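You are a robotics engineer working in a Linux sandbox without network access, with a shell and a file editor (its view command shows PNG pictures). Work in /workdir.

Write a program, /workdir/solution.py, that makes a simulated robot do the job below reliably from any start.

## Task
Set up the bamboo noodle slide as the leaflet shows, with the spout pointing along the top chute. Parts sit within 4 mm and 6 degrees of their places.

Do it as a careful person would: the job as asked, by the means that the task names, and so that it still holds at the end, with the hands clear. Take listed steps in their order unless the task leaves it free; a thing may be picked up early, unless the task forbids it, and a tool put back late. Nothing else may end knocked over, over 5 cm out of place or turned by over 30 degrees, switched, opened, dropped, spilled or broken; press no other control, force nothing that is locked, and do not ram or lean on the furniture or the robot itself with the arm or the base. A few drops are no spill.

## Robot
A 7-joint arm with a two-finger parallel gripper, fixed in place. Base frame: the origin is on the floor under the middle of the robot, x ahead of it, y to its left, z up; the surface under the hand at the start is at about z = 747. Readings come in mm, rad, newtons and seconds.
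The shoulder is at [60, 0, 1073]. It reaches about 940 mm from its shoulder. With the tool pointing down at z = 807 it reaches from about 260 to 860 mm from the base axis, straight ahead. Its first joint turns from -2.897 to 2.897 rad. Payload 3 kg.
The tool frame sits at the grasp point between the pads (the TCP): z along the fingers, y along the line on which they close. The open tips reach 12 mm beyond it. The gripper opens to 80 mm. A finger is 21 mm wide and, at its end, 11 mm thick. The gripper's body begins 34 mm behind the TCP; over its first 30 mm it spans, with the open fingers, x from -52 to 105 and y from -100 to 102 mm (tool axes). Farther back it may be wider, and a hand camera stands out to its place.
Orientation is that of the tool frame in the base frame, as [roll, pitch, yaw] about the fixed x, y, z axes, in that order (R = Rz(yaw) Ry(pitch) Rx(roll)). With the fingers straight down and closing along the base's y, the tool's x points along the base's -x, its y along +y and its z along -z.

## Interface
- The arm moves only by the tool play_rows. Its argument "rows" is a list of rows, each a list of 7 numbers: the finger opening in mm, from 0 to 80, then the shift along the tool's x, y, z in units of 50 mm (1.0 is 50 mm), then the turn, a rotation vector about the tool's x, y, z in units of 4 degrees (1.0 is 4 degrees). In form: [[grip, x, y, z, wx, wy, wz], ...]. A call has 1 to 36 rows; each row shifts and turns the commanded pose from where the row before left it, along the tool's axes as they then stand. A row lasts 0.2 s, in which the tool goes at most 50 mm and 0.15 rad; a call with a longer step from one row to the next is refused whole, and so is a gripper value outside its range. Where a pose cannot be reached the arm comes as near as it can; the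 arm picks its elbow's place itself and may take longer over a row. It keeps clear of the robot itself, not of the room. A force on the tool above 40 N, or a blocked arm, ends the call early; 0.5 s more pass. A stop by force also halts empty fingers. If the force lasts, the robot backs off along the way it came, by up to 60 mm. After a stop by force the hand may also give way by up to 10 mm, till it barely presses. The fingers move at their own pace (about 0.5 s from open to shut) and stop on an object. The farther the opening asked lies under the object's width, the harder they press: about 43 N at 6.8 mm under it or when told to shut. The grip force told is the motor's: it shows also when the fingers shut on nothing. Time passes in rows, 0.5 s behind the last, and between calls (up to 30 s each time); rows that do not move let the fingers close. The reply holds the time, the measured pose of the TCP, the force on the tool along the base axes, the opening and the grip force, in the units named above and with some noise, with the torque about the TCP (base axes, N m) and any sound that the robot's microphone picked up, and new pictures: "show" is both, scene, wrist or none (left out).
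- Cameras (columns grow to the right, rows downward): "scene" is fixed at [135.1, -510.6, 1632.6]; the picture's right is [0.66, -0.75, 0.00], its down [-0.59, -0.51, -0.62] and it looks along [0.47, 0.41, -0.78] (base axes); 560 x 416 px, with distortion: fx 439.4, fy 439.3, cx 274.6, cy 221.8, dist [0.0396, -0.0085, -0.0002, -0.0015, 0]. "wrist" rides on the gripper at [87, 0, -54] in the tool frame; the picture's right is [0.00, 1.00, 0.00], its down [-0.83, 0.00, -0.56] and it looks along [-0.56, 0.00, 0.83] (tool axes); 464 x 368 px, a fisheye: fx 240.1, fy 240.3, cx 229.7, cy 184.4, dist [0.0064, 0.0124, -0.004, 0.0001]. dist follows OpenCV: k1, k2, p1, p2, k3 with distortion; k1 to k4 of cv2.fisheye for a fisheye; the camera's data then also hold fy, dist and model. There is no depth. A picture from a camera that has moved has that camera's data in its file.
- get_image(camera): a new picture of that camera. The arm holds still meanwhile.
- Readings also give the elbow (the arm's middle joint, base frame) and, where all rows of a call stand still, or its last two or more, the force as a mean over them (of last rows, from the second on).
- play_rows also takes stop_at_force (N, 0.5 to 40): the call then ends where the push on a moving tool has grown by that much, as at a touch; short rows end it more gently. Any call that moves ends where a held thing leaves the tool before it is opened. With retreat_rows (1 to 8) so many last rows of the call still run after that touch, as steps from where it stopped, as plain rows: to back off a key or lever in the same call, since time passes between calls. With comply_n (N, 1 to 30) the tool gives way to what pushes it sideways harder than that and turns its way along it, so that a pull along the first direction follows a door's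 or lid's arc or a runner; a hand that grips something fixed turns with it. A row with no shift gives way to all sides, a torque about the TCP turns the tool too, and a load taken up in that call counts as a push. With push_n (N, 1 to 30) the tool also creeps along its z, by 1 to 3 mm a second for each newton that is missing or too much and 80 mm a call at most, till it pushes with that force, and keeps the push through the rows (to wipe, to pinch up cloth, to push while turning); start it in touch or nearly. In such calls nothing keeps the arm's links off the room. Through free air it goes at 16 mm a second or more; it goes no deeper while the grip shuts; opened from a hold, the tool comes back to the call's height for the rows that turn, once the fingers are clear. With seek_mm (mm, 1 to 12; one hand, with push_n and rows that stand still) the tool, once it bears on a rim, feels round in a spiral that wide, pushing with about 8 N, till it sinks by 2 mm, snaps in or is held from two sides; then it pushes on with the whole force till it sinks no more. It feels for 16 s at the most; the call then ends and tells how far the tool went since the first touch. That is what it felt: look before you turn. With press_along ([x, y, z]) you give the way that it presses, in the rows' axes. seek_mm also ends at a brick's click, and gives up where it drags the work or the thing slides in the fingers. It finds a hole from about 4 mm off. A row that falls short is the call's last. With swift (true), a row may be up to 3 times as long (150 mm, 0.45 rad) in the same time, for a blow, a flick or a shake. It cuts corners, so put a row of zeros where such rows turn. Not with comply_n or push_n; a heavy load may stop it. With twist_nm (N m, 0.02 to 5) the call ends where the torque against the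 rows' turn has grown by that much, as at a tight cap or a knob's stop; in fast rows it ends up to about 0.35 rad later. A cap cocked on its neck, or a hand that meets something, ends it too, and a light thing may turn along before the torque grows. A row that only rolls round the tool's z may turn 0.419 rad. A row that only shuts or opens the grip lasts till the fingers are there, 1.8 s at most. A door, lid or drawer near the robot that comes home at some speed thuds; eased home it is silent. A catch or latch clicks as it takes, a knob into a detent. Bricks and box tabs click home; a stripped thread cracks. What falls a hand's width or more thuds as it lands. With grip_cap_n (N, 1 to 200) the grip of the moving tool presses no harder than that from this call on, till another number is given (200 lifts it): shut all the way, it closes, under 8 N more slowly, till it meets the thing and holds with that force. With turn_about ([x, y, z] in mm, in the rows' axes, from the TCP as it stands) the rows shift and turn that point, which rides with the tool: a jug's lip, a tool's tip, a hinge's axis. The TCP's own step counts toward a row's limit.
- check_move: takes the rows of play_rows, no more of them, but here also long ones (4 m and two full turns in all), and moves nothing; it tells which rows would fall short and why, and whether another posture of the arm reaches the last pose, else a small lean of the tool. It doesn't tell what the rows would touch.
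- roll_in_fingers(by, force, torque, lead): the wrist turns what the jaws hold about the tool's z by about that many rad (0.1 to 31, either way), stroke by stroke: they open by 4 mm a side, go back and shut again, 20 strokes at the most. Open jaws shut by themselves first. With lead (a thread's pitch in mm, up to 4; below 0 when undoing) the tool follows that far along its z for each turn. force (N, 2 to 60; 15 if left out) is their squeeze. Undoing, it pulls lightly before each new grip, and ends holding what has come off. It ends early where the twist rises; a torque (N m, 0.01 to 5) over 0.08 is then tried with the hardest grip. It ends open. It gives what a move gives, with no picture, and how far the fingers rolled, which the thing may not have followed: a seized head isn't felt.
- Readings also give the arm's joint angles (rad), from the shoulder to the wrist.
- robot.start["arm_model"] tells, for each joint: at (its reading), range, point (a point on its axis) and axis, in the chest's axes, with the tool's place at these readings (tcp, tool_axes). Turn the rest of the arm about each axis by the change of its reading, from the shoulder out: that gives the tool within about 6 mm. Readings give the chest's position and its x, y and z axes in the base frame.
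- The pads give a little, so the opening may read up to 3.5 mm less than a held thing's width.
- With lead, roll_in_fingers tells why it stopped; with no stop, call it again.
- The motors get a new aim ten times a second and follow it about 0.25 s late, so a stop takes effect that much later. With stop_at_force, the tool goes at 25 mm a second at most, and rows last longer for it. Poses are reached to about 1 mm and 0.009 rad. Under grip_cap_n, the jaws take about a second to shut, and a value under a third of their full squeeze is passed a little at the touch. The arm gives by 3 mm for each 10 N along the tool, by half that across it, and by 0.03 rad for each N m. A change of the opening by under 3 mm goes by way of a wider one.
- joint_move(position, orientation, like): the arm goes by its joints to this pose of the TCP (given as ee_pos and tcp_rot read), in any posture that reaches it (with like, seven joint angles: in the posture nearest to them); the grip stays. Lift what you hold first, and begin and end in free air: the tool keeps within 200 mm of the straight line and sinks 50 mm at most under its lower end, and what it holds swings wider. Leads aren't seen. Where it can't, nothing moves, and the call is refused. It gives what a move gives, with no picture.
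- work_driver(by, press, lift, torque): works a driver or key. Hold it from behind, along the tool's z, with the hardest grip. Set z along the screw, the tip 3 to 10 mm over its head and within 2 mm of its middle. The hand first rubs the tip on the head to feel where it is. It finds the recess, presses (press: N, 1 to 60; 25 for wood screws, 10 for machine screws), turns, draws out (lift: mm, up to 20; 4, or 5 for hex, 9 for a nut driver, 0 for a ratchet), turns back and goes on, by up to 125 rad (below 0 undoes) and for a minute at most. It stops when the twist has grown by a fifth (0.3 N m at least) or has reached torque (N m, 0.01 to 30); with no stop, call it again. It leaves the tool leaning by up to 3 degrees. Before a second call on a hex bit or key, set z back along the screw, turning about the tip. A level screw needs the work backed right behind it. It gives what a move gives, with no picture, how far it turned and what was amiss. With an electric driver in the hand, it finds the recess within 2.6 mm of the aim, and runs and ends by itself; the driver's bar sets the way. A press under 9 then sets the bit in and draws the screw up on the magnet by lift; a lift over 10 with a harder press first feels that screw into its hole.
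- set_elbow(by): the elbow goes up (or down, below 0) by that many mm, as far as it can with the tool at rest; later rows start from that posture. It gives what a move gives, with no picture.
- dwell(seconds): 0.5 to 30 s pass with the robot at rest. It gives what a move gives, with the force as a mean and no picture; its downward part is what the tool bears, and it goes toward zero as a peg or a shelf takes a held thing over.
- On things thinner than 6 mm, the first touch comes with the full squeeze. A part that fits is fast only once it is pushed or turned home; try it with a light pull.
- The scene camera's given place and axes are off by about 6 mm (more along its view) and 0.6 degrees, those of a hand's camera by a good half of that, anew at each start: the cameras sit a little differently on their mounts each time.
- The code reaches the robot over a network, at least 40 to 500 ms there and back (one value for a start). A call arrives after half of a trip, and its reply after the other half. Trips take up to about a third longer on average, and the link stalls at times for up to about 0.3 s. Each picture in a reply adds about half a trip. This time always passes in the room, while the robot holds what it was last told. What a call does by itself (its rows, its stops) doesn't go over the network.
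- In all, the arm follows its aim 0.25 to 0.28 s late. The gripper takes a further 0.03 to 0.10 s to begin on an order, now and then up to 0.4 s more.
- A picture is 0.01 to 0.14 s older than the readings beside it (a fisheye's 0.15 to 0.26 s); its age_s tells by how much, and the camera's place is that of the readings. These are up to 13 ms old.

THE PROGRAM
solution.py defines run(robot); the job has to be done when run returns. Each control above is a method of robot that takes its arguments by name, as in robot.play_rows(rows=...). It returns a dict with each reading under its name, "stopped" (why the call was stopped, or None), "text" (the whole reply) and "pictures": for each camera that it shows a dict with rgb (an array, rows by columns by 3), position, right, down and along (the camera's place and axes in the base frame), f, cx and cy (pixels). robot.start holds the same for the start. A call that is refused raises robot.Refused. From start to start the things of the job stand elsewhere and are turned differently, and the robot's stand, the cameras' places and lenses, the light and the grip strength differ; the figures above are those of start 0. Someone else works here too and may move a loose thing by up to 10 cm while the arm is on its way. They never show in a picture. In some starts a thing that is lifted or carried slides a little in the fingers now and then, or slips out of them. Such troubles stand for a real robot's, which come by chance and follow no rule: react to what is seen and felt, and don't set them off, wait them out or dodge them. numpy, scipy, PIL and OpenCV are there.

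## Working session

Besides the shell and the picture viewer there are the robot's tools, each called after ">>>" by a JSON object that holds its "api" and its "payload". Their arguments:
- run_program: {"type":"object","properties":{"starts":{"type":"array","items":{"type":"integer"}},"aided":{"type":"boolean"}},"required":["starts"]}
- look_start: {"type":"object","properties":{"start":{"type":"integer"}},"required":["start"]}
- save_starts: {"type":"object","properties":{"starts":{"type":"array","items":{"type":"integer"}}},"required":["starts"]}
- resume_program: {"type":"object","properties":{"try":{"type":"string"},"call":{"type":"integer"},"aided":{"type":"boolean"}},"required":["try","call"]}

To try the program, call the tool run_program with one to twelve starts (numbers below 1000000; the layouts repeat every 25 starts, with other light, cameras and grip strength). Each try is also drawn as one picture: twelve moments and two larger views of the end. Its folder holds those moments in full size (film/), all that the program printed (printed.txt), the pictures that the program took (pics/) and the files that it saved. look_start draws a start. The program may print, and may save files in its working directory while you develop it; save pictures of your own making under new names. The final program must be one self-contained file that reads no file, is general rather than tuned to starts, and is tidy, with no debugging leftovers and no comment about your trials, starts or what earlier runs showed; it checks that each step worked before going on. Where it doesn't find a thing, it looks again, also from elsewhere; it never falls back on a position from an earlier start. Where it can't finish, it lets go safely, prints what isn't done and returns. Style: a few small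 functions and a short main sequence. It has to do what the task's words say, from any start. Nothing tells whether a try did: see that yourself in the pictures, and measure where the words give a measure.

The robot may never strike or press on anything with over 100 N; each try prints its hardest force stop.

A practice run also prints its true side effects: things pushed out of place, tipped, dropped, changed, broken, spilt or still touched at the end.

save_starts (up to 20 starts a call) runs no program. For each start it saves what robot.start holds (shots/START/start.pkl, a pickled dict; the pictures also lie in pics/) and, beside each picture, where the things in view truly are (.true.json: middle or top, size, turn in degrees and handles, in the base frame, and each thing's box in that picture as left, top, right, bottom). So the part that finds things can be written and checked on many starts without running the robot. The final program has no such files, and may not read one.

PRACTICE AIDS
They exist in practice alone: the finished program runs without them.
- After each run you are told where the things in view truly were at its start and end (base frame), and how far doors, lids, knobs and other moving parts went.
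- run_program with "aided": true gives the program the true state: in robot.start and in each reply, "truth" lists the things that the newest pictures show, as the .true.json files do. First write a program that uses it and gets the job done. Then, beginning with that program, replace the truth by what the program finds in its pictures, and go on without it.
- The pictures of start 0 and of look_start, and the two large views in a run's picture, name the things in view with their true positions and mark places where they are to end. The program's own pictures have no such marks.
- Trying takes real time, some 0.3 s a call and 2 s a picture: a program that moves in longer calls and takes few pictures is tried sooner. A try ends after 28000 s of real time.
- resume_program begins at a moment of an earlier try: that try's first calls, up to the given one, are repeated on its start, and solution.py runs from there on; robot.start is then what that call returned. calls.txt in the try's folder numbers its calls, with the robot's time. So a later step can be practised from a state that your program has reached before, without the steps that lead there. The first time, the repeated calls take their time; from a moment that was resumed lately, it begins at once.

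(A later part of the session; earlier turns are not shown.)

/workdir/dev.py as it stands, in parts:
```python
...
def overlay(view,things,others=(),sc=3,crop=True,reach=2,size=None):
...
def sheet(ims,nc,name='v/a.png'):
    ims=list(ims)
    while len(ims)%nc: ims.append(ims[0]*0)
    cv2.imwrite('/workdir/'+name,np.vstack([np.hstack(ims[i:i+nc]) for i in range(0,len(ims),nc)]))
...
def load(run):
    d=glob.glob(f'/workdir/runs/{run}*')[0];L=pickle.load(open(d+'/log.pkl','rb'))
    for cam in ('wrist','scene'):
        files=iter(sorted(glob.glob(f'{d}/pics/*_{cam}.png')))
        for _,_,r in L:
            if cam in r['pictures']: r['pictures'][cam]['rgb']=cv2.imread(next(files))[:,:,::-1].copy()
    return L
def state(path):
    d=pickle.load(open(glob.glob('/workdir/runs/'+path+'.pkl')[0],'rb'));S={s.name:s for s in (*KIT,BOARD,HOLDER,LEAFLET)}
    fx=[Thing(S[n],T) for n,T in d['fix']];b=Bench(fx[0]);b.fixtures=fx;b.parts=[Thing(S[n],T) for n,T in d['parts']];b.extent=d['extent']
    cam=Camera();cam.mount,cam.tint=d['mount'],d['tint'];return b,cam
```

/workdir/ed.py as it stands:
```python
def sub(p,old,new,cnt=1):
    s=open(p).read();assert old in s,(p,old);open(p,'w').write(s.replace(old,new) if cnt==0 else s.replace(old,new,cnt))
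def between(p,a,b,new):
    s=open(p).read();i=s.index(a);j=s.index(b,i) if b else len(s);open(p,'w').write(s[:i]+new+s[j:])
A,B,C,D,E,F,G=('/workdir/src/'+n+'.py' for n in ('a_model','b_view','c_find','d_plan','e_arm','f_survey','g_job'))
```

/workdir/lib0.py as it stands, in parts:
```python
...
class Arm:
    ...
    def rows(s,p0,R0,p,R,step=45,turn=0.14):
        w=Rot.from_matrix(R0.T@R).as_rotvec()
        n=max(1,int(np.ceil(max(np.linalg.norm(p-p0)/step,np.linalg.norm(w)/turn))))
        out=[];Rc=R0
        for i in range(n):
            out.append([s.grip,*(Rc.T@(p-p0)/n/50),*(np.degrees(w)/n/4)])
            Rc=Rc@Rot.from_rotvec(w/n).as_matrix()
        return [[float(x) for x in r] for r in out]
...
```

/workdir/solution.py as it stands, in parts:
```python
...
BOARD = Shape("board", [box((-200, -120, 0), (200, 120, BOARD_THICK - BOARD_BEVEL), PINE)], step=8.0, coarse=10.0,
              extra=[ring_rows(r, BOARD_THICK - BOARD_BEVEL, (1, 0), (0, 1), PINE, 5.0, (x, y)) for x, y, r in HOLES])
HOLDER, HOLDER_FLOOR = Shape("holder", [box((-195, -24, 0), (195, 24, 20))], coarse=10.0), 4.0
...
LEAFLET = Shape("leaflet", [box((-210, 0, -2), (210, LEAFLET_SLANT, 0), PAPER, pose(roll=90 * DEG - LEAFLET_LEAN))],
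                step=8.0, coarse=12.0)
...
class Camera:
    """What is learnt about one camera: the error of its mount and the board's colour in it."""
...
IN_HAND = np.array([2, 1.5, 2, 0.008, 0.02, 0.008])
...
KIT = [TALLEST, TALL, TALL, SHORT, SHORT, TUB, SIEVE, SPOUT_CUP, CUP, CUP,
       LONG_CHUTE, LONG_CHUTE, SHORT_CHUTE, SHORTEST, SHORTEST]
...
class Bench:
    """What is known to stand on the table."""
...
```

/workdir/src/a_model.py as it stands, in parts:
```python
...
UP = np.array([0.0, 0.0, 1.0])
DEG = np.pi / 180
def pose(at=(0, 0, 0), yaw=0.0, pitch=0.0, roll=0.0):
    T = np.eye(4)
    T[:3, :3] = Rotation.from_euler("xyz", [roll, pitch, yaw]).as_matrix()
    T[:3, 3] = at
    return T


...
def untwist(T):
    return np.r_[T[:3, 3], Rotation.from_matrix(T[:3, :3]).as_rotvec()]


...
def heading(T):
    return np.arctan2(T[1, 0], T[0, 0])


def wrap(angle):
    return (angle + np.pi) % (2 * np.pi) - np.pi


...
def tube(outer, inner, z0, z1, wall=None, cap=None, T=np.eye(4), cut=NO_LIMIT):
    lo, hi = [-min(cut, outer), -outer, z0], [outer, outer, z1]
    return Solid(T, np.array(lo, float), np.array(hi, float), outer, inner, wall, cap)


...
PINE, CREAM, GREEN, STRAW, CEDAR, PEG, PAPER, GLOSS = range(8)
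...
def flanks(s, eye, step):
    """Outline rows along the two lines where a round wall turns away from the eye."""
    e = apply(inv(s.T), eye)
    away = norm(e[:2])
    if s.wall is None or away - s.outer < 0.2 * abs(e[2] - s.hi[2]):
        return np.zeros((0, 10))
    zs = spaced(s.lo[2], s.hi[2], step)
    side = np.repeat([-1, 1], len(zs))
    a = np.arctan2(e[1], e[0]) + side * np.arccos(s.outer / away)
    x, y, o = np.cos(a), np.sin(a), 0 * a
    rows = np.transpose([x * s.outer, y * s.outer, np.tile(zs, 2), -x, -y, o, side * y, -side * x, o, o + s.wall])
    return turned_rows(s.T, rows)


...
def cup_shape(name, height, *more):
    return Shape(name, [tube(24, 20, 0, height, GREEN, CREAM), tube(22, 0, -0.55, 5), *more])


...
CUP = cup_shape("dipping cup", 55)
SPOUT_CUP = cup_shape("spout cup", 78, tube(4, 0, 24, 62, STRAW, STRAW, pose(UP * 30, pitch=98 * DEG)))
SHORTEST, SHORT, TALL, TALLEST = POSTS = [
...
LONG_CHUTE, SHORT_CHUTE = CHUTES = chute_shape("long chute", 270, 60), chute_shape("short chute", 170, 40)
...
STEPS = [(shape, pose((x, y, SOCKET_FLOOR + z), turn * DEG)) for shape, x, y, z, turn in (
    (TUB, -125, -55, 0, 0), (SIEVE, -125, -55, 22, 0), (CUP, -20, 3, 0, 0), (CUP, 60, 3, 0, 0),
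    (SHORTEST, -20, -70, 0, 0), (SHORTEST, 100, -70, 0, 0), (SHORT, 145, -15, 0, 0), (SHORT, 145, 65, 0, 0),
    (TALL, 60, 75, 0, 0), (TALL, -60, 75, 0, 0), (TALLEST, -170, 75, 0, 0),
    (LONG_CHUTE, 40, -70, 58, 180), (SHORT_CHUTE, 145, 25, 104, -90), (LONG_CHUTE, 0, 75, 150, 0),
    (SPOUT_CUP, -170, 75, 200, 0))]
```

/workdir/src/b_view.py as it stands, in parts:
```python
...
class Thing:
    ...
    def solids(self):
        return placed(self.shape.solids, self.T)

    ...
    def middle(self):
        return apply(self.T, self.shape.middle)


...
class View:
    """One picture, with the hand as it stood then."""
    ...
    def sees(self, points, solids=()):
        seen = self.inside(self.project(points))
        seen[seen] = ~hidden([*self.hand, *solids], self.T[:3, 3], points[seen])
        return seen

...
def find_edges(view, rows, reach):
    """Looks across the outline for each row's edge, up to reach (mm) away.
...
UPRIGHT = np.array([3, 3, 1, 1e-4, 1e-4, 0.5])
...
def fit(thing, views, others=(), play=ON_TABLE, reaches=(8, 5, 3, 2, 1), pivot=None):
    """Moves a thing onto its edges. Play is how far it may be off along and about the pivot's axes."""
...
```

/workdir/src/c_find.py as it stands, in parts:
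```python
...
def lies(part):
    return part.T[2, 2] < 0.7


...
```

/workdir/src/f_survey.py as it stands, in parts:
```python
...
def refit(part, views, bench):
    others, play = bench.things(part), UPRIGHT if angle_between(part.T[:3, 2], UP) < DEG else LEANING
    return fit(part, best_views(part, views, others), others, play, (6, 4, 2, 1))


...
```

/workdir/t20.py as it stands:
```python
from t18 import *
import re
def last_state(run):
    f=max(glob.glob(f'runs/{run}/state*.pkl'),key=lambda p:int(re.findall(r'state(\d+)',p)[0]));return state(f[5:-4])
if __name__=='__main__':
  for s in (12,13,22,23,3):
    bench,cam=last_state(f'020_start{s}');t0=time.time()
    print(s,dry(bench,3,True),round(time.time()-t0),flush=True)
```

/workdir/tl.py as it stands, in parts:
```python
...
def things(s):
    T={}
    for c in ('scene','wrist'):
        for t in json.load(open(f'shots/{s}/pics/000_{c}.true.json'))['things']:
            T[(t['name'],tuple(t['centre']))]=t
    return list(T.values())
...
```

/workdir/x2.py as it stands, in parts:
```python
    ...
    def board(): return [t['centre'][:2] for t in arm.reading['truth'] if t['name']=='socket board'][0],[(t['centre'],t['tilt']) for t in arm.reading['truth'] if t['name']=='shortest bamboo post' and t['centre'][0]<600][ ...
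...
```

View /workdir/v/a.png

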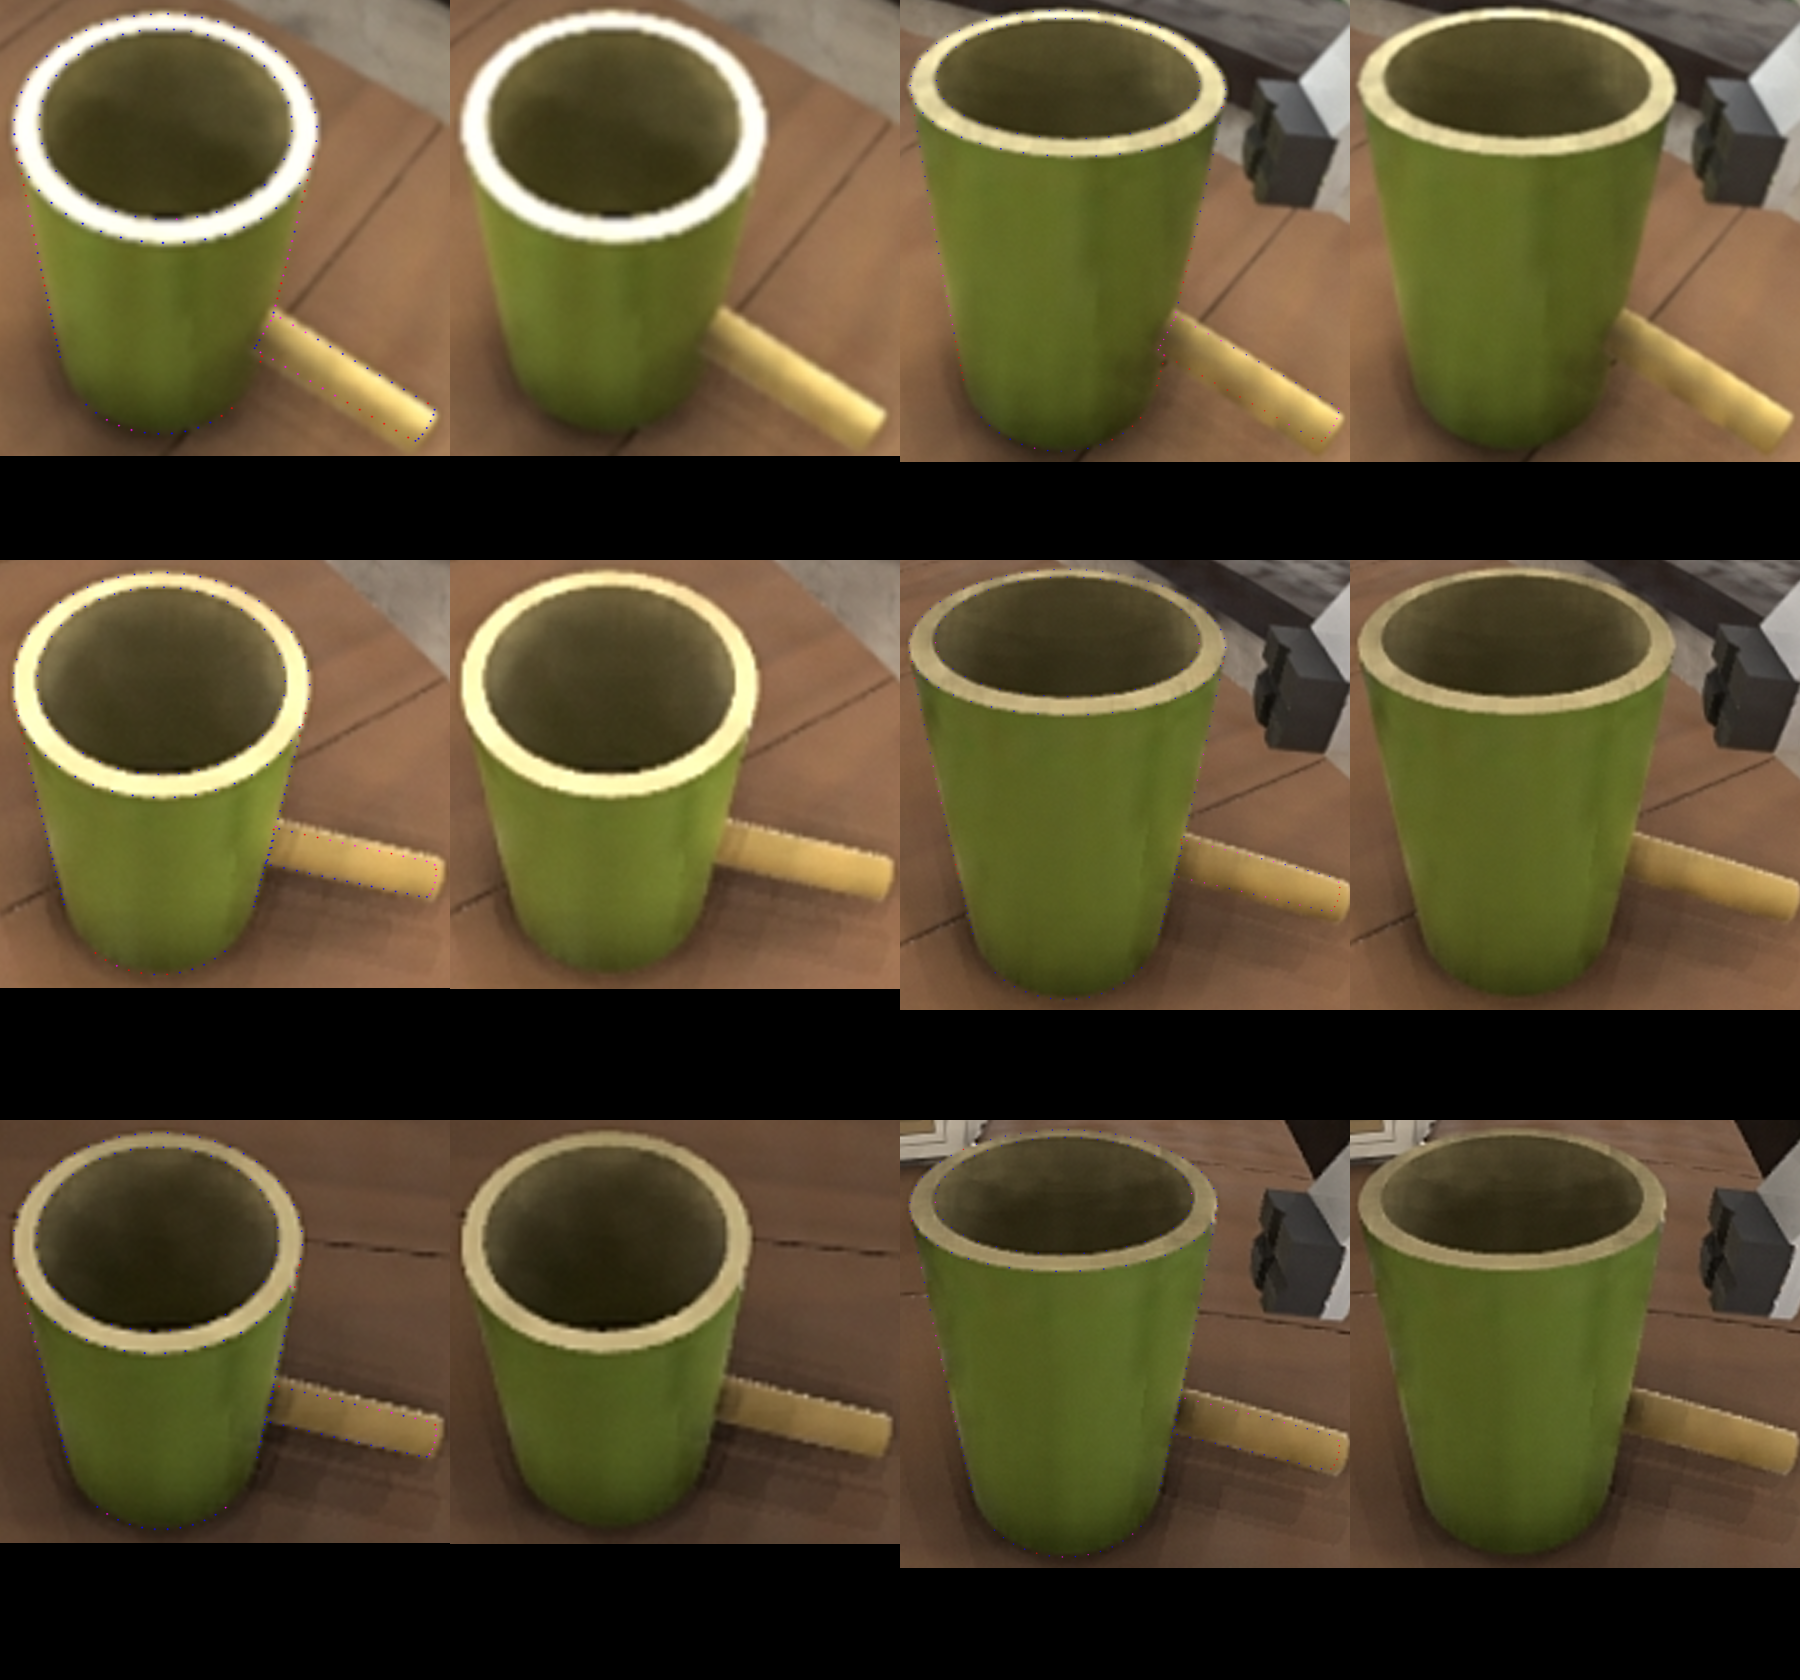

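```bash
cd /workdir && cat > t30.py <<'E'
from t20 import *
TY={48:-174,44:-88,28:-95,45:38,42:-119,49:-24,34:30,32:-47}
END={48:-93,44:-51,28:-89,45:-51,42:-87,49:-92,34:-44,32:-48}
data=[]
for s,ty in TY.items():
    run=f'022_start{s}';bench,cam=last_state(run);L=load(run);c0=max(int(re.findall(r'state(\d+)',p)[0]) for p in glob.glob(f'runs/{run}/state*.pkl'))
    part=[t for t in bench.parts if t.shape is SPOUT_CUP][0];R=[r for n,k,r in L[c0+1:] if 'wrist' in r['pictures']]
    for r in R[:3]:
        v=View(r,'wrist',cam);f=refit(part,[v],bench);data.append((s,v,pose(f.thing.T[:3,3],ty*DEG)))
    for r in R[-3:]:
        v=View(r,'wrist',cam);p=Thing(SPOUT_CUP,bench.board.T@STEPS[-1][1]);f=refit(p,[v],bench)
        if f.support>.4 and f.count>100: data.append((-s,v,pose(f.thing.T[:3,3],END[s]*DEG)))
    for r in [r for n,k,r in L[:22] if 'wrist' in r['pictures']]:
        v=View(r,'wrist',cam);f=refit(part,[v],bench)
        if f.support>.5 and f.count>150 and norm(v.T[:3,3]-part.middle())<420: data.append((s+1000,v,pose(f.thing.T[:3,3],ty*DEG)))
pickle.dump([(s,v.lens,v.tool,v.camera.mount,v.camera.tint,T) for s,v,T in data],open('spout.pkl','wb'))
def mk(z,pitch,rad,ln): return cup_shape('spout cup',78,tube(rad,0,24,ln,STRAW,STRAW,pose(UP*z,pitch=pitch*DEG)))
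res=[]
for z,pitch,rad in product((27,28,29,30,31,32),(94,96,98,100,102),(4.5,5,5.5)):
    sh=mk(z,pitch,rad,62);tot=0
    for s,v,T in data:
        t=Thing(sh,T);rows=flanks(t.solids()[2],v.T[:3,3],3);rows=rows[v.sees(rows[:,:3],t.solids())]
        if len(rows): off,cl,fo=find_edges(v,rows,2);tot+=(cl*np.exp(-(off/.8)**2)).sum()
    res.append((round(tot),z,pitch,rad))
print(len(data),sorted(res)[::-1][:14])
for prm in [(30,98,4,62)]+[(*r[1:],62) for r in sorted(res)[::-1][:3]]:
    sh=mk(*prm);E=[]
    for s,v,T in data:
        f=fit(Thing(sh,T@pose(yaw=2*DEG)),[v],[],UPRIGHT,(6,4,2,1));E.append((s,wrap(heading(f.thing.T)-heading(T))/DEG,f.support))
    E=np.array(E)
    print(prm,[(round(E[m,1].mean(),2),round(E[m,1].std(),2),round(abs(E[m,1]).max(),1),round(E[m,2].mean(),2)) for m in (E[:,0]<0,(E[:,0]>0)&(E[:,0]<1000),E[:,0]>1000)])
E
python t30.py | sed 's/np.float64//g'
```

```text
60 [(600, 32, 96, 5), (520, 31, 94, 5), (494, 32, 96, 4.5), (491, 30, 94, 5), (477, 30, 94, 4.5), (467, 31, 94, 4.5), (417, 31, 96, 4.5), (407, 31, 96, 5), (391, 31, 94, 5.5), (377, 32, 96, 5.5), (377, 32, 94, 5.5), (367, 31, 96, 5.5), (366, 30, 94, 5.5), (358, 32, 94, 5)]
(30, 98, 4, 62) [((3.15), (0.99), (4.5), (0.78)), ((2.51), (1.26), (5.1), (0.8)), ((1.34), (3.94), (14.9), (0.8))]
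(32, 96, 5, 62) [((-0.14), (0.45), (0.8), (0.83)), ((0.05), (0.44), (0.9), (0.88)), ((0.51), (1.35), (4.6), (0.8))]
(31, 94, 5, 62) [((-0.35), (0.59), (1.1), (0.83)), ((-0.42), (0.49), (1.3), (0.88)), ((0.44), (1.19), (4.4), (0.8))]
(32, 96, 4.5, 62) [((0.19), (0.49), (1.3), (0.83)), ((-0.26), (0.59), (1.5), (0.89)), ((0.52), (1.24), (3.7), (0.81))]
```

```bash
cd /workdir && sed -i 's/product((27,28,29,30,31,32),(94,96,98,100,102),(4.5,5,5.5))/product((31,31.5,32,32.5,33,34),(94,95,96,97,98),(4.75,5,5.25))/' t30.py && python t30.py | sed 's/np.float64//g'
```

```text
60 [(600, 32, 96, 5), (597, 32.5, 97, 5), (590, 33, 97, 5), (587, 32, 96, 4.75), (580, 32.5, 97, 4.75), (579, 33, 97, 4.75), (564, 31.5, 95, 5), (562, 31.5, 95, 4.75), (557, 31, 95, 4.75), (553, 31, 95, 5), (550, 33, 98, 5), (548, 32.5, 96, 5), (545, 34, 98, 4.75), (545, 32.5, 96, 4.75)]
(30, 98, 4, 62) [((3.15), (0.99), (4.5), (0.78)), ((2.51), (1.26), (5.1), (0.8)), ((1.34), (3.94), (14.9), (0.8))]
(32, 96, 5, 62) [((-0.14), (0.45), (0.8), (0.83)), ((0.05), (0.44), (0.9), (0.88)), ((0.51), (1.35), (4.6), (0.8))]
(32.5, 97, 5, 62) [((0.03), (0.34), (0.8), (0.83)), ((0.28), (0.43), (1.2), (0.88)), ((0.57), (1.45), (4.4), (0.8))]
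(33, 97, 5, 62) [((-0.36), (0.35), (0.9), (0.83)), ((-0.14), (0.42), (0.8), (0.88)), ((0.48), (1.28), (4.6), (0.8))]
```

```bash
cd /workdir && grep -n "" runs/022_start45/trace.txt | awk -F: '$0~/CARRY #202/{p=1} $0~/CARRY #254/{p=0} p' | cut -c1-190
```

```text
377:CARRY #202 tallest post [410 -10  13] lying to [262  41  13] gap 13 pick [ 3. -0.] place [-95.  -0.] cost 7.2
378:  #203 n11  [654.7 163.4 851.6] F [ 0.4 -0.1  0.5] w 47.4   
379:  #204 n4  [654.3 162.2 818.1] F [-0.6 -0.2  0. ] w 47.4 pic107  
380:    sight 0.51/193 
381:  #205 n3  [654.6 162.7 790.8] F [-0.6  0.8 -0.1] w 47.4 pic108  
382:    sight 0.45/195 
383:  #206 n9 {'stop_at_force': 8} [655.4 163.8 762.7] F [ 0.2 -0.2  0. ] w 47.4 pic109  
384:    sight 0.38/36 
385:  #207 n1  [655.8 163.8 762.7] F [-0.6 -0.2 -0.6] w 24.4   
386:  #208 n4  [655.2 164.3 792.4] F [-0.1 -0.5 -0.6] w 24.4   
387:  #209 n15  [558.7 237.6 857.1] F [-0.2 -0.3 -1.2] w 24.4   
388:  #210 n2  [558.8 238.  857.2] F [ 0.5  0.1 -0.4] w 24.4 pic110  
389:MISHAP the tallest post can't be seen in the fingers (last fit 0.21/36)
390:  #211 n13  [655.4 163.5 860. ] F [-0.5  0.1  0.4] w 24.4   
391:  #212 n2  [655.4 163.4 860.6] F [ 0.3 -0.3  0.3] w 24.4 pic111  
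392:    measure 0.22/36 d [ 0.1  1.  -0.  -0.   0.4  0.1] 
393:  #213 n6  [655.6 162.1 800.3] F [ 0.1 -0.6 -0.9] w 24.4 pic112  
394:MISHAP the tallest post can't be seen in the fingers (last fit 0.17/166)
395:  #214 n3  [654.2 162.5 859.8] F [ 0.6 -1.2  0. ] w 24.4   
396:  #215 n33 {'stop_at_force': 4} [654.7 162.2 763. ] F [0.7 0.4 1.5] w 24.4   
397:  #216 n1  [654.7 162.5 762.1] F [ 0.2 -0.6 -0.8] w 38.5   
398:  #217 n4  [654.7 162.7 801.7] F [-0.2 -0.7 -1. ] w 38.5   
399:  #218 n6  [656.4 165.1 987.2] F [ 1.3 -0.5  0.4] w 80.2   
400:  #219 n3  [657.8 166.3 987.1] F [ 0.3  0.  -0.3] w 80.2 pic113  
401:  #220 n12  [703.  133.  987.6] F [0.3 0.2 0.5] w 80.2   
402:  #221 n3  [701.9 133.  987.6] F [-0.1  0.7  0.4] w 80.2 pic114  
403:  #222 n22  [677.9 217.9 986.9] F [ 0.1 -0.7 -0.1] w 80.2   
404:  #223 n3  [679.  218.5 987.1] F [ 0.4 -0.2 -0.6] w 80.2 pic115  
405:    board 1.00/167 [-0.9 -0.1  0.6 -0.1  0.   0. ] 
406:FIND #223 tallest post found [412 -11  14] 
407:CARRY #223 tallest post [412 -11  14] lying to [301   3  13] gap 13 pick [ 3. -0.] place [-50.  -0.] cost 8.7
408:  #224 n12  [634.3 153.9 850.5] F [0.2 0.3 0.2] w 47.9   
409:  #225 n4  [634.9 153.5 818.9] F [-0.7  0.6 -0.3] w 47.9 pic116  
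410:    sight 0.45/196 
411:  #226 n3  [634.2 153.7 790.8] F [ 0.2 -0.5 -1. ] w 47.9 pic117  
412:    sight 0.46/191 
413:  #227 n10 {'stop_at_force': 8} [633.9 155.8 762.7] F [-0.4 -0.5 -0.1] w 47.9 pic118  
414:    sight 0.35/36 
415:  #228 n3 {'stop_at_force': 8} [637.4 156.6 761.8] F [-0.7  0.2 -0.9] w 47.9   
416:  #229 n1  [637.4 156.5 761.6] F [-0.4  0.2 -0.5] w 24.8   
417:  #230 n4  [637.2 156.1 791.9] F [ 0.   0.1 -0.1] w 24.8   
418:  #231 n9  [568.6 220.3 858.5] F [ 0.6 -0.3 -1.2] w 24.8   
419:  #232 n2  [568.8 220.4 858.5] F [ 0.  -0.4 -0.2] w 24.8 pic119  
420:    measure 0.63/27 d [ 2.7  0.6  7.  -0.  23.9 -0.1] 
421:  #233 n7  [568.7 220.  928.6] F [ 0.8 -0.6 -0.6] w 24.8   
422:  #234 n2  [568.7 220.4 928.6] F [-0.3 -0.3  0.1] w 24.8 pic120  
423:    measure 0.66/27 d [-0.1  0.  -0.1  0.   0.1  0. ] 
424:  #235 n9  [567.8 220.9 805.8] F [0.3 0.5 0.2] w 24.8 pic121  
425:    measure 0.21/36 d [-0.   0.6 -0.2 -0.   0.1  0. ] 
426:    board 0.00/0 [-0.  0.  0.  0.  0. -0.] 
427:  #236 n3  [568.1 221.3 801.3] F [-0.2 -0.1 -1.7] w 24.8 pic122  
428:    measure 0.32/36 d [ 0.2 -0.4 -0.  -0.   0.1 -0. ] 
429:    board 0.00/0 [-0.  0.  0.  0.  0. -0.] 
430:  #237 n17 {'stop_at_force': 5, 'comply_n': 1.5} [567.9 220.5 774.5] F [-0.2 -0.6  0.6] w 24.8  stopped in row 15: the force on the tool changed by as much as was asked; the commanded po
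431:    insert True [-0.5  0.5  3.1]
432:  #238 n1  [567.9 220.5 774.5] F [ 0.5  0.3 -0.1] w 48.0   
433:  #239 n7  [568.5 220.1 829.2] F [0.1 0.5 0. ] w 48.0 pic123  
434:    board 0.00/0 [-0.  0.  0.  0.  0. -0.] 
435:    sight 0.55/189 
436:CARRY #239 tallest post [301   3  13] lying to [-170   75    8] gap 13 pick [-40. -36.] place [106.  54.] cost 9.8
437:  #240 n10  [703.6 147.9 854.1] F [ 0.3 -0.5 -0.3] w 48.0   
438:  #241 n4  [703.1 147.6 820.8] F [ 0.6 -0.1  0.4] w 48.0 pic124  
439:    sight 0.92/175 
440:  #242 n3  [702.8 146.3 791.3] F [ 0.  -0.7 -0.1] w 48.0 pic125  
441:    sight 0.93/156 
442:  #243 n9 {'stop_at_force': 8} [701.9 147.1 765. ] F [-0.3  0.1  0.3] w 48.0 pic126  
443:    sight 0.89/135 
444:  #244 n1  [702.  147.2 765.2] F [-0.7  0.9 -0.1] w 24.7   
445:  #245 n4  [702.6 147.1 795. ] F [ 0.   0.  -0.6] w 24.7   
446:  #246 n36  [ 457.5  536.7 1110.3] F [ 0.7 -0.8 -0.7] w 24.7   
447:  #247 n12  [ 288.2  638.  1129.1] F [-0.4 -0.3 -0.9] w 24.7   
448:  #248 n2  [ 288.7  638.  1129.2] F [-0.5  0.1 -0.6] w 24.7 pic127  
449:    measure 0.71/125 d [-1.2 -1.1  0.9  0.2  0.1 -0.3] 
450:  #249 n10  [289.1 635.9 979.6] F [ 0.4  0.3 -0.8] w 24.7 pic128  
451:    measure 0.72/127 d [-0.9 -0.4  0.6 -0.  -0.3  0. ] 
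452:    board 0.99/13 [-0.  0.  0.  0.  0. -0.] 
453:  #250 n3  [289.3 635.2 972.7] F [ 0.2 -1.1 -0.4] w 24.7 pic129  
454:    measure 0.71/128 d [ 0.4  0.3  0.1 -0.   0.1  0. ] 
455:    board 0.89/17 [-0.  0.  0.  0.  0. -0.] 
456:  #251 n3  [288.3 636.1 969.2] F [-0.1  0.6 -0.3] w 24.7 pic130  
457:    measure 0.73/127 d [-0.2 -0.1 -0.3 -0.  -0.   0. ] 
458:    board 0.89/20 [-0.  0.  0.  0.  0. -0.] 
459:  #252 n16 {'stop_at_force': 5, 'comply_n': 1.5} [288.2 636.1 944.9] F [ 0.1 -0.5  0.7] w 24.7  stopped in row 16: the force on the tool changed by as much as was asked; the commanded po
460:    insert True [-0.1  0.5  2. ]
461:  #253 n1  [288.2 636.1 944.8] F [ 0.  -0.7 -0.2] w 47.9   
462:  #254 n7  [ 287.5  637.  1000.5] F [-0.4  0.6 -0.2] w 47.9 pic131  
463:    board 0.00/7 [-0.  0.  0.  0.  0. -0.] 
464:    sight 0.74/110 
```

```bash
cd /workdir && python - <<'E'
from ed import *
sub(A,"tube(4, 0, 24, 62, STRAW, STRAW, pose(UP * 30, pitch=98 * DEG))","tube(5, 0, 24, 62, STRAW, STRAW, pose(UP * 32.5, pitch=97 * DEG))")
E
cat > t31.py <<'E'
from t20 import *
run='022_start45';L=load(run);bench,cam=state(run+'/state202');part=[t for t in bench.parts if lies(t)][0];ims=[]
for c in (204,205,206):
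    v=View(L[c][2],'wrist',cam);f=refit(part,[v],bench);part.T=f.thing.T;print(f.support,f.count);ims.append(overlay(v,[part],sc=2,crop=False,size=(620,492)))
g=inv(v.tool)@part.T
for c in (210,232):
    v=View(L[c][2],'wrist',cam);ims.append(overlay(v,[Thing(part.shape,v.tool@g)],sc=2,crop=False,size=(620,492)))
run='022_start42';L=load(run);print(sorted(glob.glob(f'runs/{run}/state*')))
sheet(ims,3)
E
python t31.py; grep -n -B8 -A3 "MISHAP" runs/022_start42/trace.txt | cut -c1-170
```

```text
0.5065316258120002 193
0.44780241345531896 195
0.37694390248830983 36
['runs/022_start42/state105.pkl', 'runs/022_start42/state119.pkl', 'runs/022_start42/state132.pkl', 'runs/022_start42/state145.pkl', 'runs/022_start42/state160.pkl', 'runs/022_start42/state173.pkl', 'runs/022_start42/state187.pkl', 'runs/022_start42/state201.pkl', 'runs/022_start42/state214.pkl', 'runs/022_start42/state227.pkl', 'runs/022_start42/state231.pkl', 'runs/022_start42/state233.pkl', 'runs/022_start42/state237.pkl', 'runs/022_start42/state239.pkl', 'runs/022_start42/state253.pkl', 'runs/022_start42/state267.pkl', 'runs/022_start42/state281.pkl', 'runs/022_start42/state32.pkl', 'runs/022_start42/state46.pkl', 'runs/022_start42/state59.pkl', 'runs/022_start42/state73.pkl', 'runs/022_start42/state86.pkl']
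426-    sight 0.60/212 
427-CARRY #227 long chute [-467  144    0] to [ 40 -70  66] gap 18 pick [-36.  24.] place [94. 24.] cost 9.7
428-  #228 n22  [640.  609.  854.8] F [-0.2 -0.7 -0.5] w 70.3   
429-  #229 n3  [640.6 609.7 855.4] F [ 0.1  0.9 -0.9] w 70.3 pic121  
430-    sight 1.01/308 
431-  #230 n3  [639.4 610.2 827.4] F [ 0.1  0.8 -0.4] w 70.3 pic122  
432-    sight 1.01/156 
433-  #231 n9 {'stop_at_force': 8} [639.4 610.7 800.1] F [-0.4  0.   0.2] w 70.3 pic123  
434:MISHAP the long chute isn't where it was (last fit 0.26/140)
435-  #232 n8  [618.8 539.8 988.7] F [0.9 0.2 2.1] w 80.1   
436-  #233 n3  [619.  539.7 986.9] F [ 0.2 -0.1 -0.4] w 80.1 pic124  
437-    board 1.02/12 [-0. -0.  0.  0.  0. -0.] 
438-FIND #233 long chute found [-466  144    0] 
439-CARRY #233 long chute [-466  144    0] to [ 40 -70  66] gap 18 pick [-36.  24.] place [94. 24.] cost 9.7
440-  #234 n7  [639.8 609.7 855.5] F [-0.2  0.1  0.6] w 69.8   
441-  #235 n3  [639.9 609.5 855.5] F [ 0.7 -0.5  0.7] w 69.8 pic125  
442-    sight 1.01/308 
443-  #236 n3  [639.5 611.3 827.7] F [-0.7  0.1  0.2] w 69.8 pic126  
444-    sight 1.01/160 
445-  #237 n9 {'stop_at_force': 8} [639.6 611.1 800.5] F [-0.6 -0.3 -1. ] w 69.8 pic127  
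446:MISHAP the long chute isn't where it was (last fit 0.23/140)
447-  #238 n8  [619.7 541.6 986.3] F [-0.2 -0.5  0.7] w 80.0   
448-  #239 n3  [619.  539.8 986.3] F [-0.4  0.2 -0.1] w 80.0 pic128  
449-    board 0.00/11 [-0. -0.  0.  0.  0. -0.] 
```

View /workdir/v/a.png

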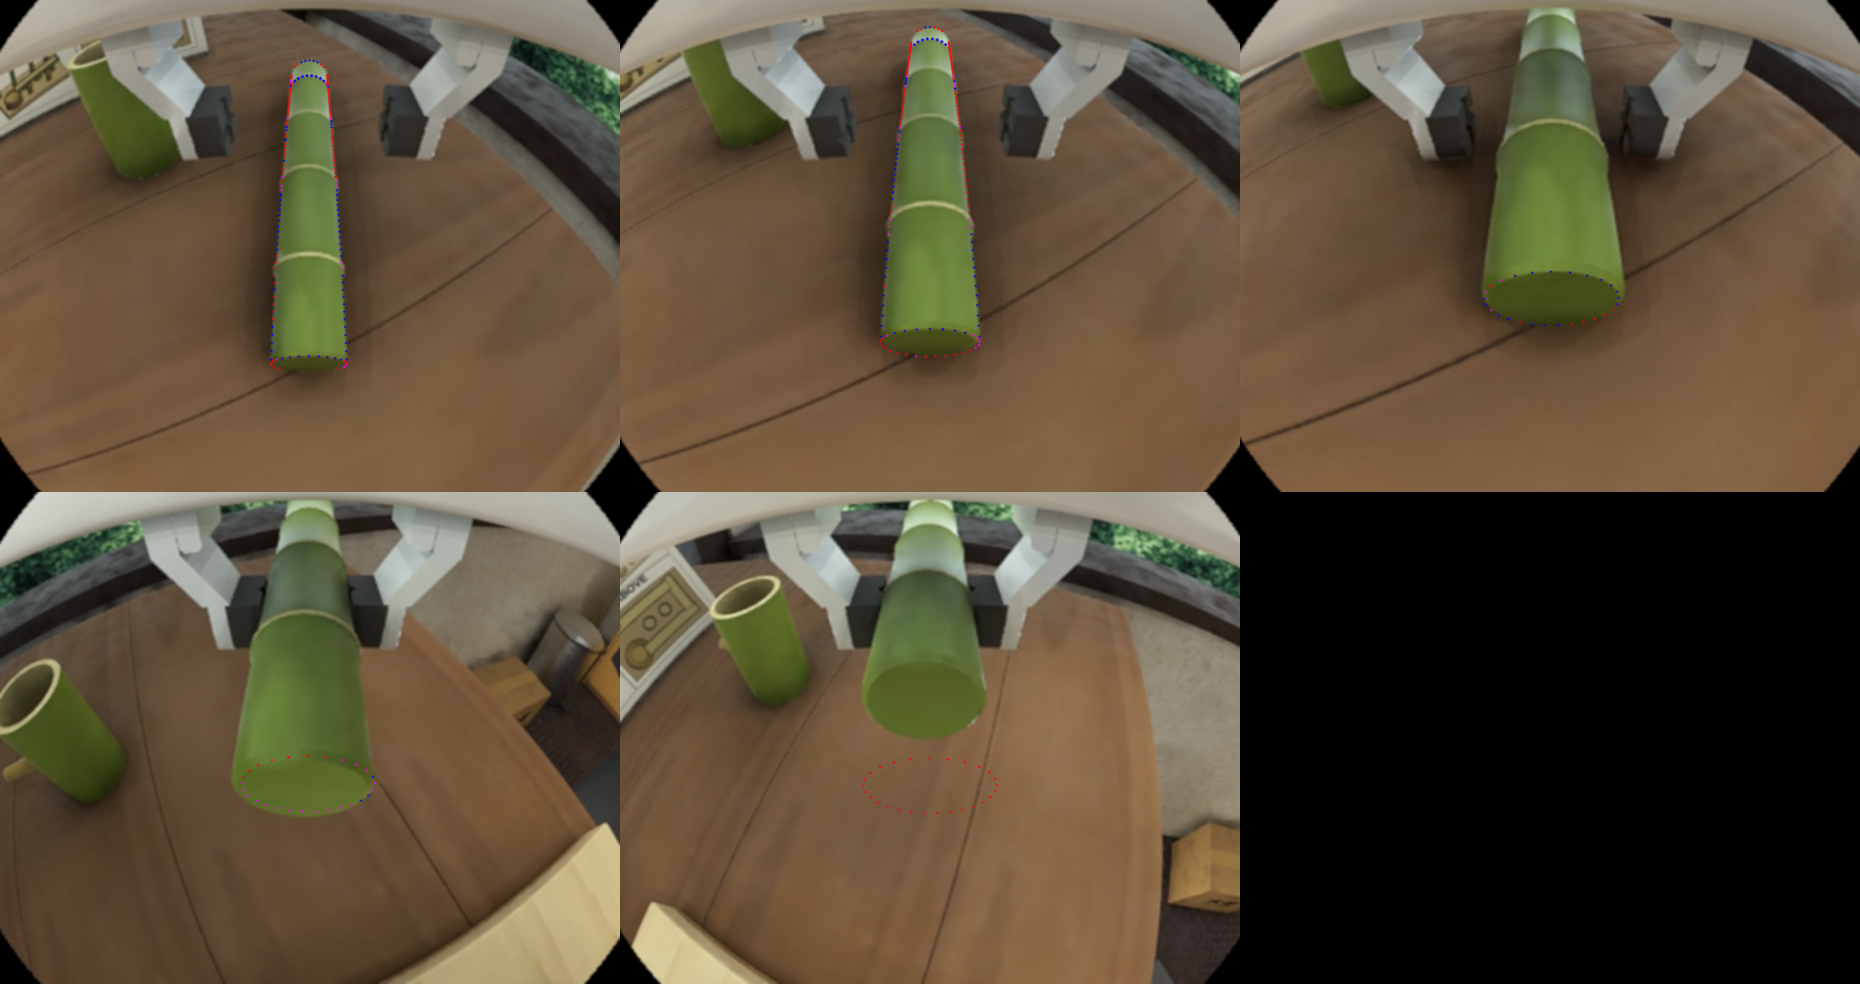

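```bash
cd /workdir && python - <<'E'
from ed import *
sub(A,"away - s.outer < 0.2 * abs(e[2] - s.hi[2]):","away - s.outer < 0.2 * max(e[2] - s.hi[2], s.lo[2] - e[2], 1):")
E
cat > t32.py <<'E'
from t20 import *
run='022_start42';L=load(run);bench,cam=state(run+'/state227');part=min([t for t in bench.parts if t.shape is LONG_CHUTE],key=lambda t:-t.T[1,3]);ims=[]
for c in (229,230,231):
    v=View(L[c][2],'wrist',cam);f=refit(part,[v],bench);print(f.support,f.count,untwist(inv(part.T)@f.thing.T));ims.append(overlay(v,[part],bench.things(),sc=2,crop=False,size=(620,492)));part.T=f.thing.T
for c in (233,):
    v=View(L[c][2],'wrist',cam);ims.append(overlay(v,[part],bench.things(),sc=2,crop=False,size=(620,492)))
sheet(ims,2)
E
python t32.py;python t31.py | head -3;python t32.py >/dev/null; sed -n '450,475p' runs/022_start42/trace.txt | cut -c1-170
```

```text
1.0142185770655379 308 [ 0.45  0.28 -0.78 -0.    0.    0.  ]
1.0068377981557395 156 [ 0.1   0.1   0.03 -0.    0.    0.  ]
0.0 0 [ 0.  0.  0.  0. -0. -0.]
0.5065316258120002 193
0.44780241345531896 195
0.35384025611809355 144
FIND #239 long chute found [-467  144   -1] 
CARRY #239 long chute [-467  144   -1] to [ 40 -70  66] gap 18 pick [-37.  24.] place [94. 24.] cost 9.7
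  #240 n7  [639.  611.1 854.5] F [ 0.6  0.1 -1.1] w 70.2   
  #241 n3  [640.  611.  854.2] F [ 0.4 -0.4 -0.6] w 70.2 pic129  
    sight 1.01/303 
  #242 n3  [639.5 610.5 827.2] F [ 0.8 -0.3 -0.1] w 70.2 pic130  
    sight 1.01/160 
  #243 n9 {'stop_at_force': 8} [639.6 609.6 800.8] F [0.6 0.5 0.8] w 70.2 pic131  
    sight 0.90/18 
  #244 n1  [639.5 609.8 800.8] F [ 0.3 -0.2  0.6] w 46.6   
  #245 n4  [639.1 609.1 831.1] F [-0.5  0.2 -1.1] w 46.6   
  #246 n28  [ 558.1   20.5 1044.8] F [ 0.8 -0.9 -1.5] w 46.6   
  #247 n2  [ 557.9   20.5 1044.8] F [-0.1  0.6 -1.4] w 46.6 pic132  
    measure 0.66/41 d [-1.8 -1.  -1.9  0.  -2.9 -0.2] 
  #248 n10  [558.7  21.3 895.8] F [ 0.1  0.3 -1. ] w 46.6 pic133  
    measure 0.56/48 d [ 1.9  0.2 -0.5 -0.   0.9  0.1] 
    board 0.92/72 [ 1.   0.1  0.3  0.   0.  -0.2] 
  #249 n3  [558.7  22.8 890. ] F [ 0.5 -0.2  0.1] w 46.6 pic134  
    measure 0.55/45 d [ 0.5  0.1 -0.3 -0.   0.2  0. ] 
    board 0.91/70 [ 0.1  0.   0.4  0.  -0.   0. ] 
  #250 n14 {'stop_at_force': 5, 'comply_n': 1.5} [559.1  21.9 867. ] F [-0.6 -1.3  0.9] w 46.6  stopped in row 13: the force on the tool changed by as much as was asked; 
    insert True [-0.7 -0.1  1.2]
  #251 n2  [559.1  22.4 867.3] F [ 0.8 -1.2  0.2] w 46.6 pic135  
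    measure 0.59/46 d [-0.4 -0.2  1.6  0.1 -0.6  0.3] 
    board 0.94/56 [0. 0. 0. 0. 0. 0.] 
  #252 n1  [558.9  22.6 867.4] F [-0.3  0.4 -1.2] w 69.3   
```

View /workdir/v/a.png

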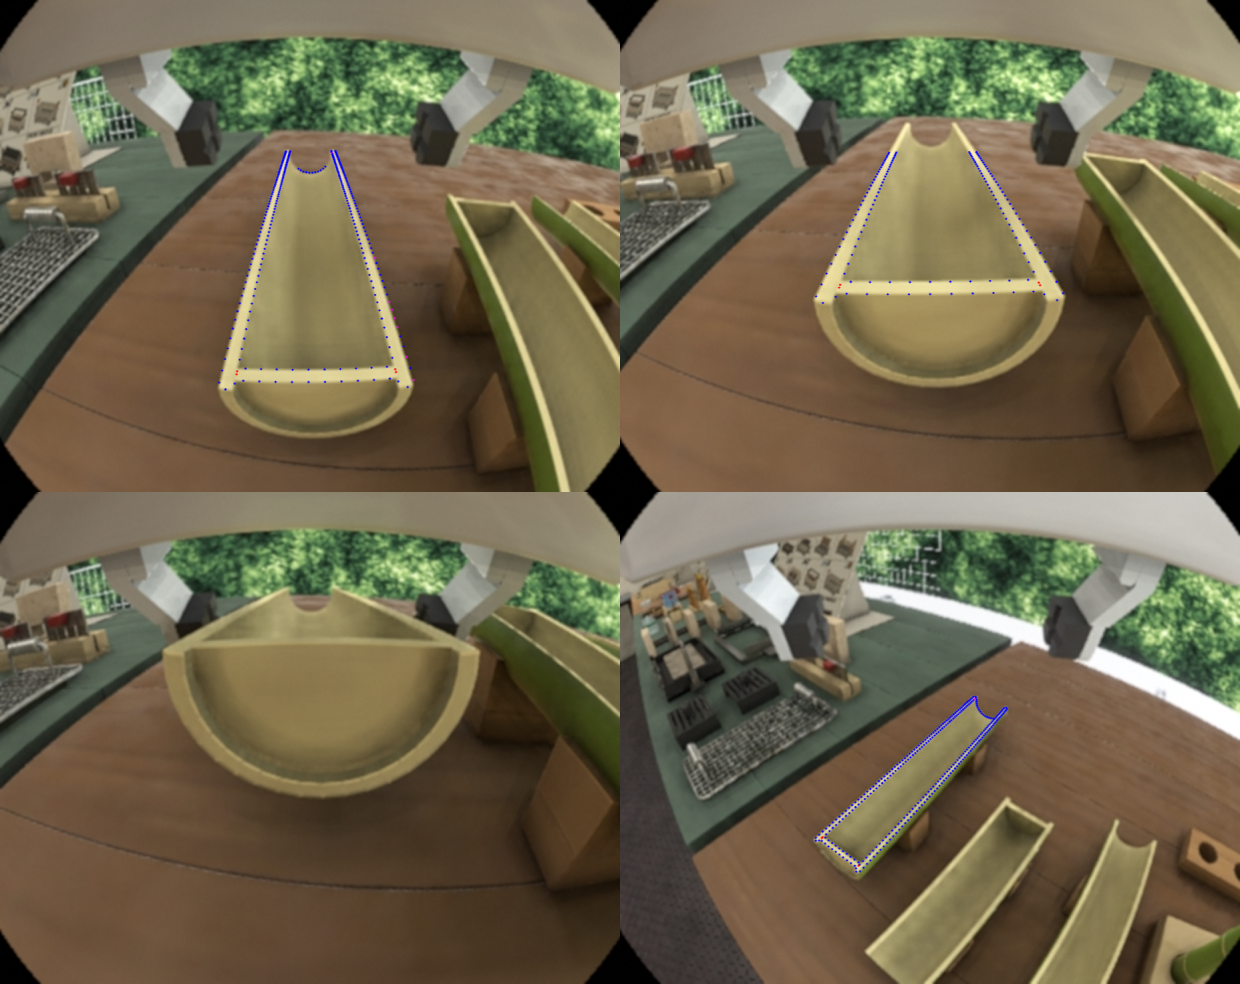

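```bash
cd /workdir && cat > rec_cases.py <<'E'
# replays a run with its own solution.py and records the inputs of sight / measure
import sys,os,pickle,glob,cv2,numpy as np,tempfile
def load(run):
    d=f'/workdir/runs/{run}';L=pickle.load(open(d+'/log.pkl','rb'))
    for cam in ('wrist','scene'):
        files=iter(sorted(glob.glob(f'{d}/pics/*_{cam}.png')))
        for _,_,r in L:
            if cam in r['pictures']: r['pictures'][cam]['rgb']=cv2.imread(next(files))[:,:,::-1].copy()
    return L
for run in sys.argv[1:]:
    L=load(run);os.chdir(tempfile.mkdtemp());G={'__name__':'old'};import types;m=types.ModuleType('old');sys.modules['old']=m;G=m.__dict__
    exec(compile(open(f'/workdir/runs/{run}/solution.py').read(),'old','exec'),G);n=[0];cases=[]
    class R:
        start=L[0][2];Refused=KeyError
        def __getattr__(s,name):
            def f(**kw):
                n[0]+=1;assert L[n[0]][0]==name and len(L[n[0]][1].get('rows',[]))==len(kw.get('rows',[])),n;return L[n[0]][2]
            return f
    def note(kind,part,T,view,bench): cases.append(dict(kind=kind,call=n[0],name=part.shape.name,T=T.copy(),mount=view.camera.mount,tint=view.camera.tint,fix=[(t.shape.name,t.T.copy()) for t in bench.fixtures],others=[(t.shape.name,t.T.copy()) for t in bench.parts if t is not part]))
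    G['spy']('sight',before=lambda part,view,bench:note('sight',part,part.T,view,bench))
    G['spy']('measure',before=lambda arm,bench,part,view:note('measure',part,view.tool@arm.load.T,view,bench))
    G['run'](R());print(run,n[0],len(L)-1,len(cases));pickle.dump(cases,open(f'/workdir/runs/{run}/cases.pkl','wb'))
E
cat > ev_cases.py <<'E'
from dev import *
S={s.name:s for s in (*KIT,BOARD,HOLDER,LEAFLET)}
def cases(pat,want=lambda c:True):
    for p in sorted(glob.glob(f'runs/{pat}*/cases.pkl')):
        run=p.split('/')[1];L=load(run)
        for c in pickle.load(open(p,'rb')):
            if want(c):
                cam=Camera();cam.mount,cam.tint=c['mount'],c['tint'];fx=[Thing(S[n],T) for n,T in c['fix']];b=Bench(fx[0]);b.fixtures=fx;b.parts=[Thing(S[n],T) for n,T in c['others']]
                yield run,c,View(L[c['call']][2],'wrist',cam),b,Thing(S[c['name']],c['T'])
def ev(c,v,b,t): return refit(t,[v],b) if c['kind']=='sight' else fit(t,[v],b.things(),IN_HAND,(5,3,2,1),v.tool)
if __name__=='__main__':
    from collections import defaultdict
    D=defaultdict(list)
    for run,c,v,b,t in cases(sys.argv[1],lambda c:len(sys.argv)<3 or sys.argv[2] in c['name']):
        f=ev(c,v,b,t);D[c['name'],c['kind']].append((round(f.support,2),f.count,run[9:],c['call']))
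    for k,x in sorted(D.items()):
        s=np.array([a[:2] for a in x]);print(k,len(x),'median',np.median(s,0),'mincount',s[:,1].min(),' '.join(f'{a}/{n}@{r}#{c}' for a,n,r,c in sorted(x)[:5]))
E
(OMP_NUM_THREADS=1 python rec_cases.py 022_start28 022_start32 022_start34 022_start42 > o1.txt 2>&1 & OMP_NUM_THREADS=1 python rec_cases.py 022_start44 022_start45 022_start48 022_start49 > o2.txt 2>&1; wait); cat o1.txt o2.txt; python ev_cases.py 022
```

```text
The slide is set up.
cpu 67
022_start28 264 264 131
The slide is set up.
cpu 106
022_start32 280 280 131
Trying again: the sieve isn't where it was
The slide is set up.
cpu 100
022_start34 296 296 148
Trying again: the long chute isn't where it was
Trying again: the long chute isn't where it was
The slide is set up.
cpu 144
022_start42 299 299 142
Trying again: stopped in row 1: the held thing left the tool; the commanded pose is now the measured one
Trying again: stopped in row 12: the held thing left the tool; the commanded pose is now the measured one
The slide is set up.
cpu 113
022_start44 305 305 146
Trying again: stopped in row 9: the held thing left the tool; the commanded pose is now the measured one
Trying again: the tallest post can't be seen in the fingers
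The slide is set up.
cpu 197
022_start45 328 328 150
The slide is set up.
cpu 91
022_start48 254 254 128
The slide is set up.
cpu 110
022_start49 275 275 143
Still running in the background as job /tmp/bash_jobs.1000/efc3c4b313c3 (pid 1484).
```

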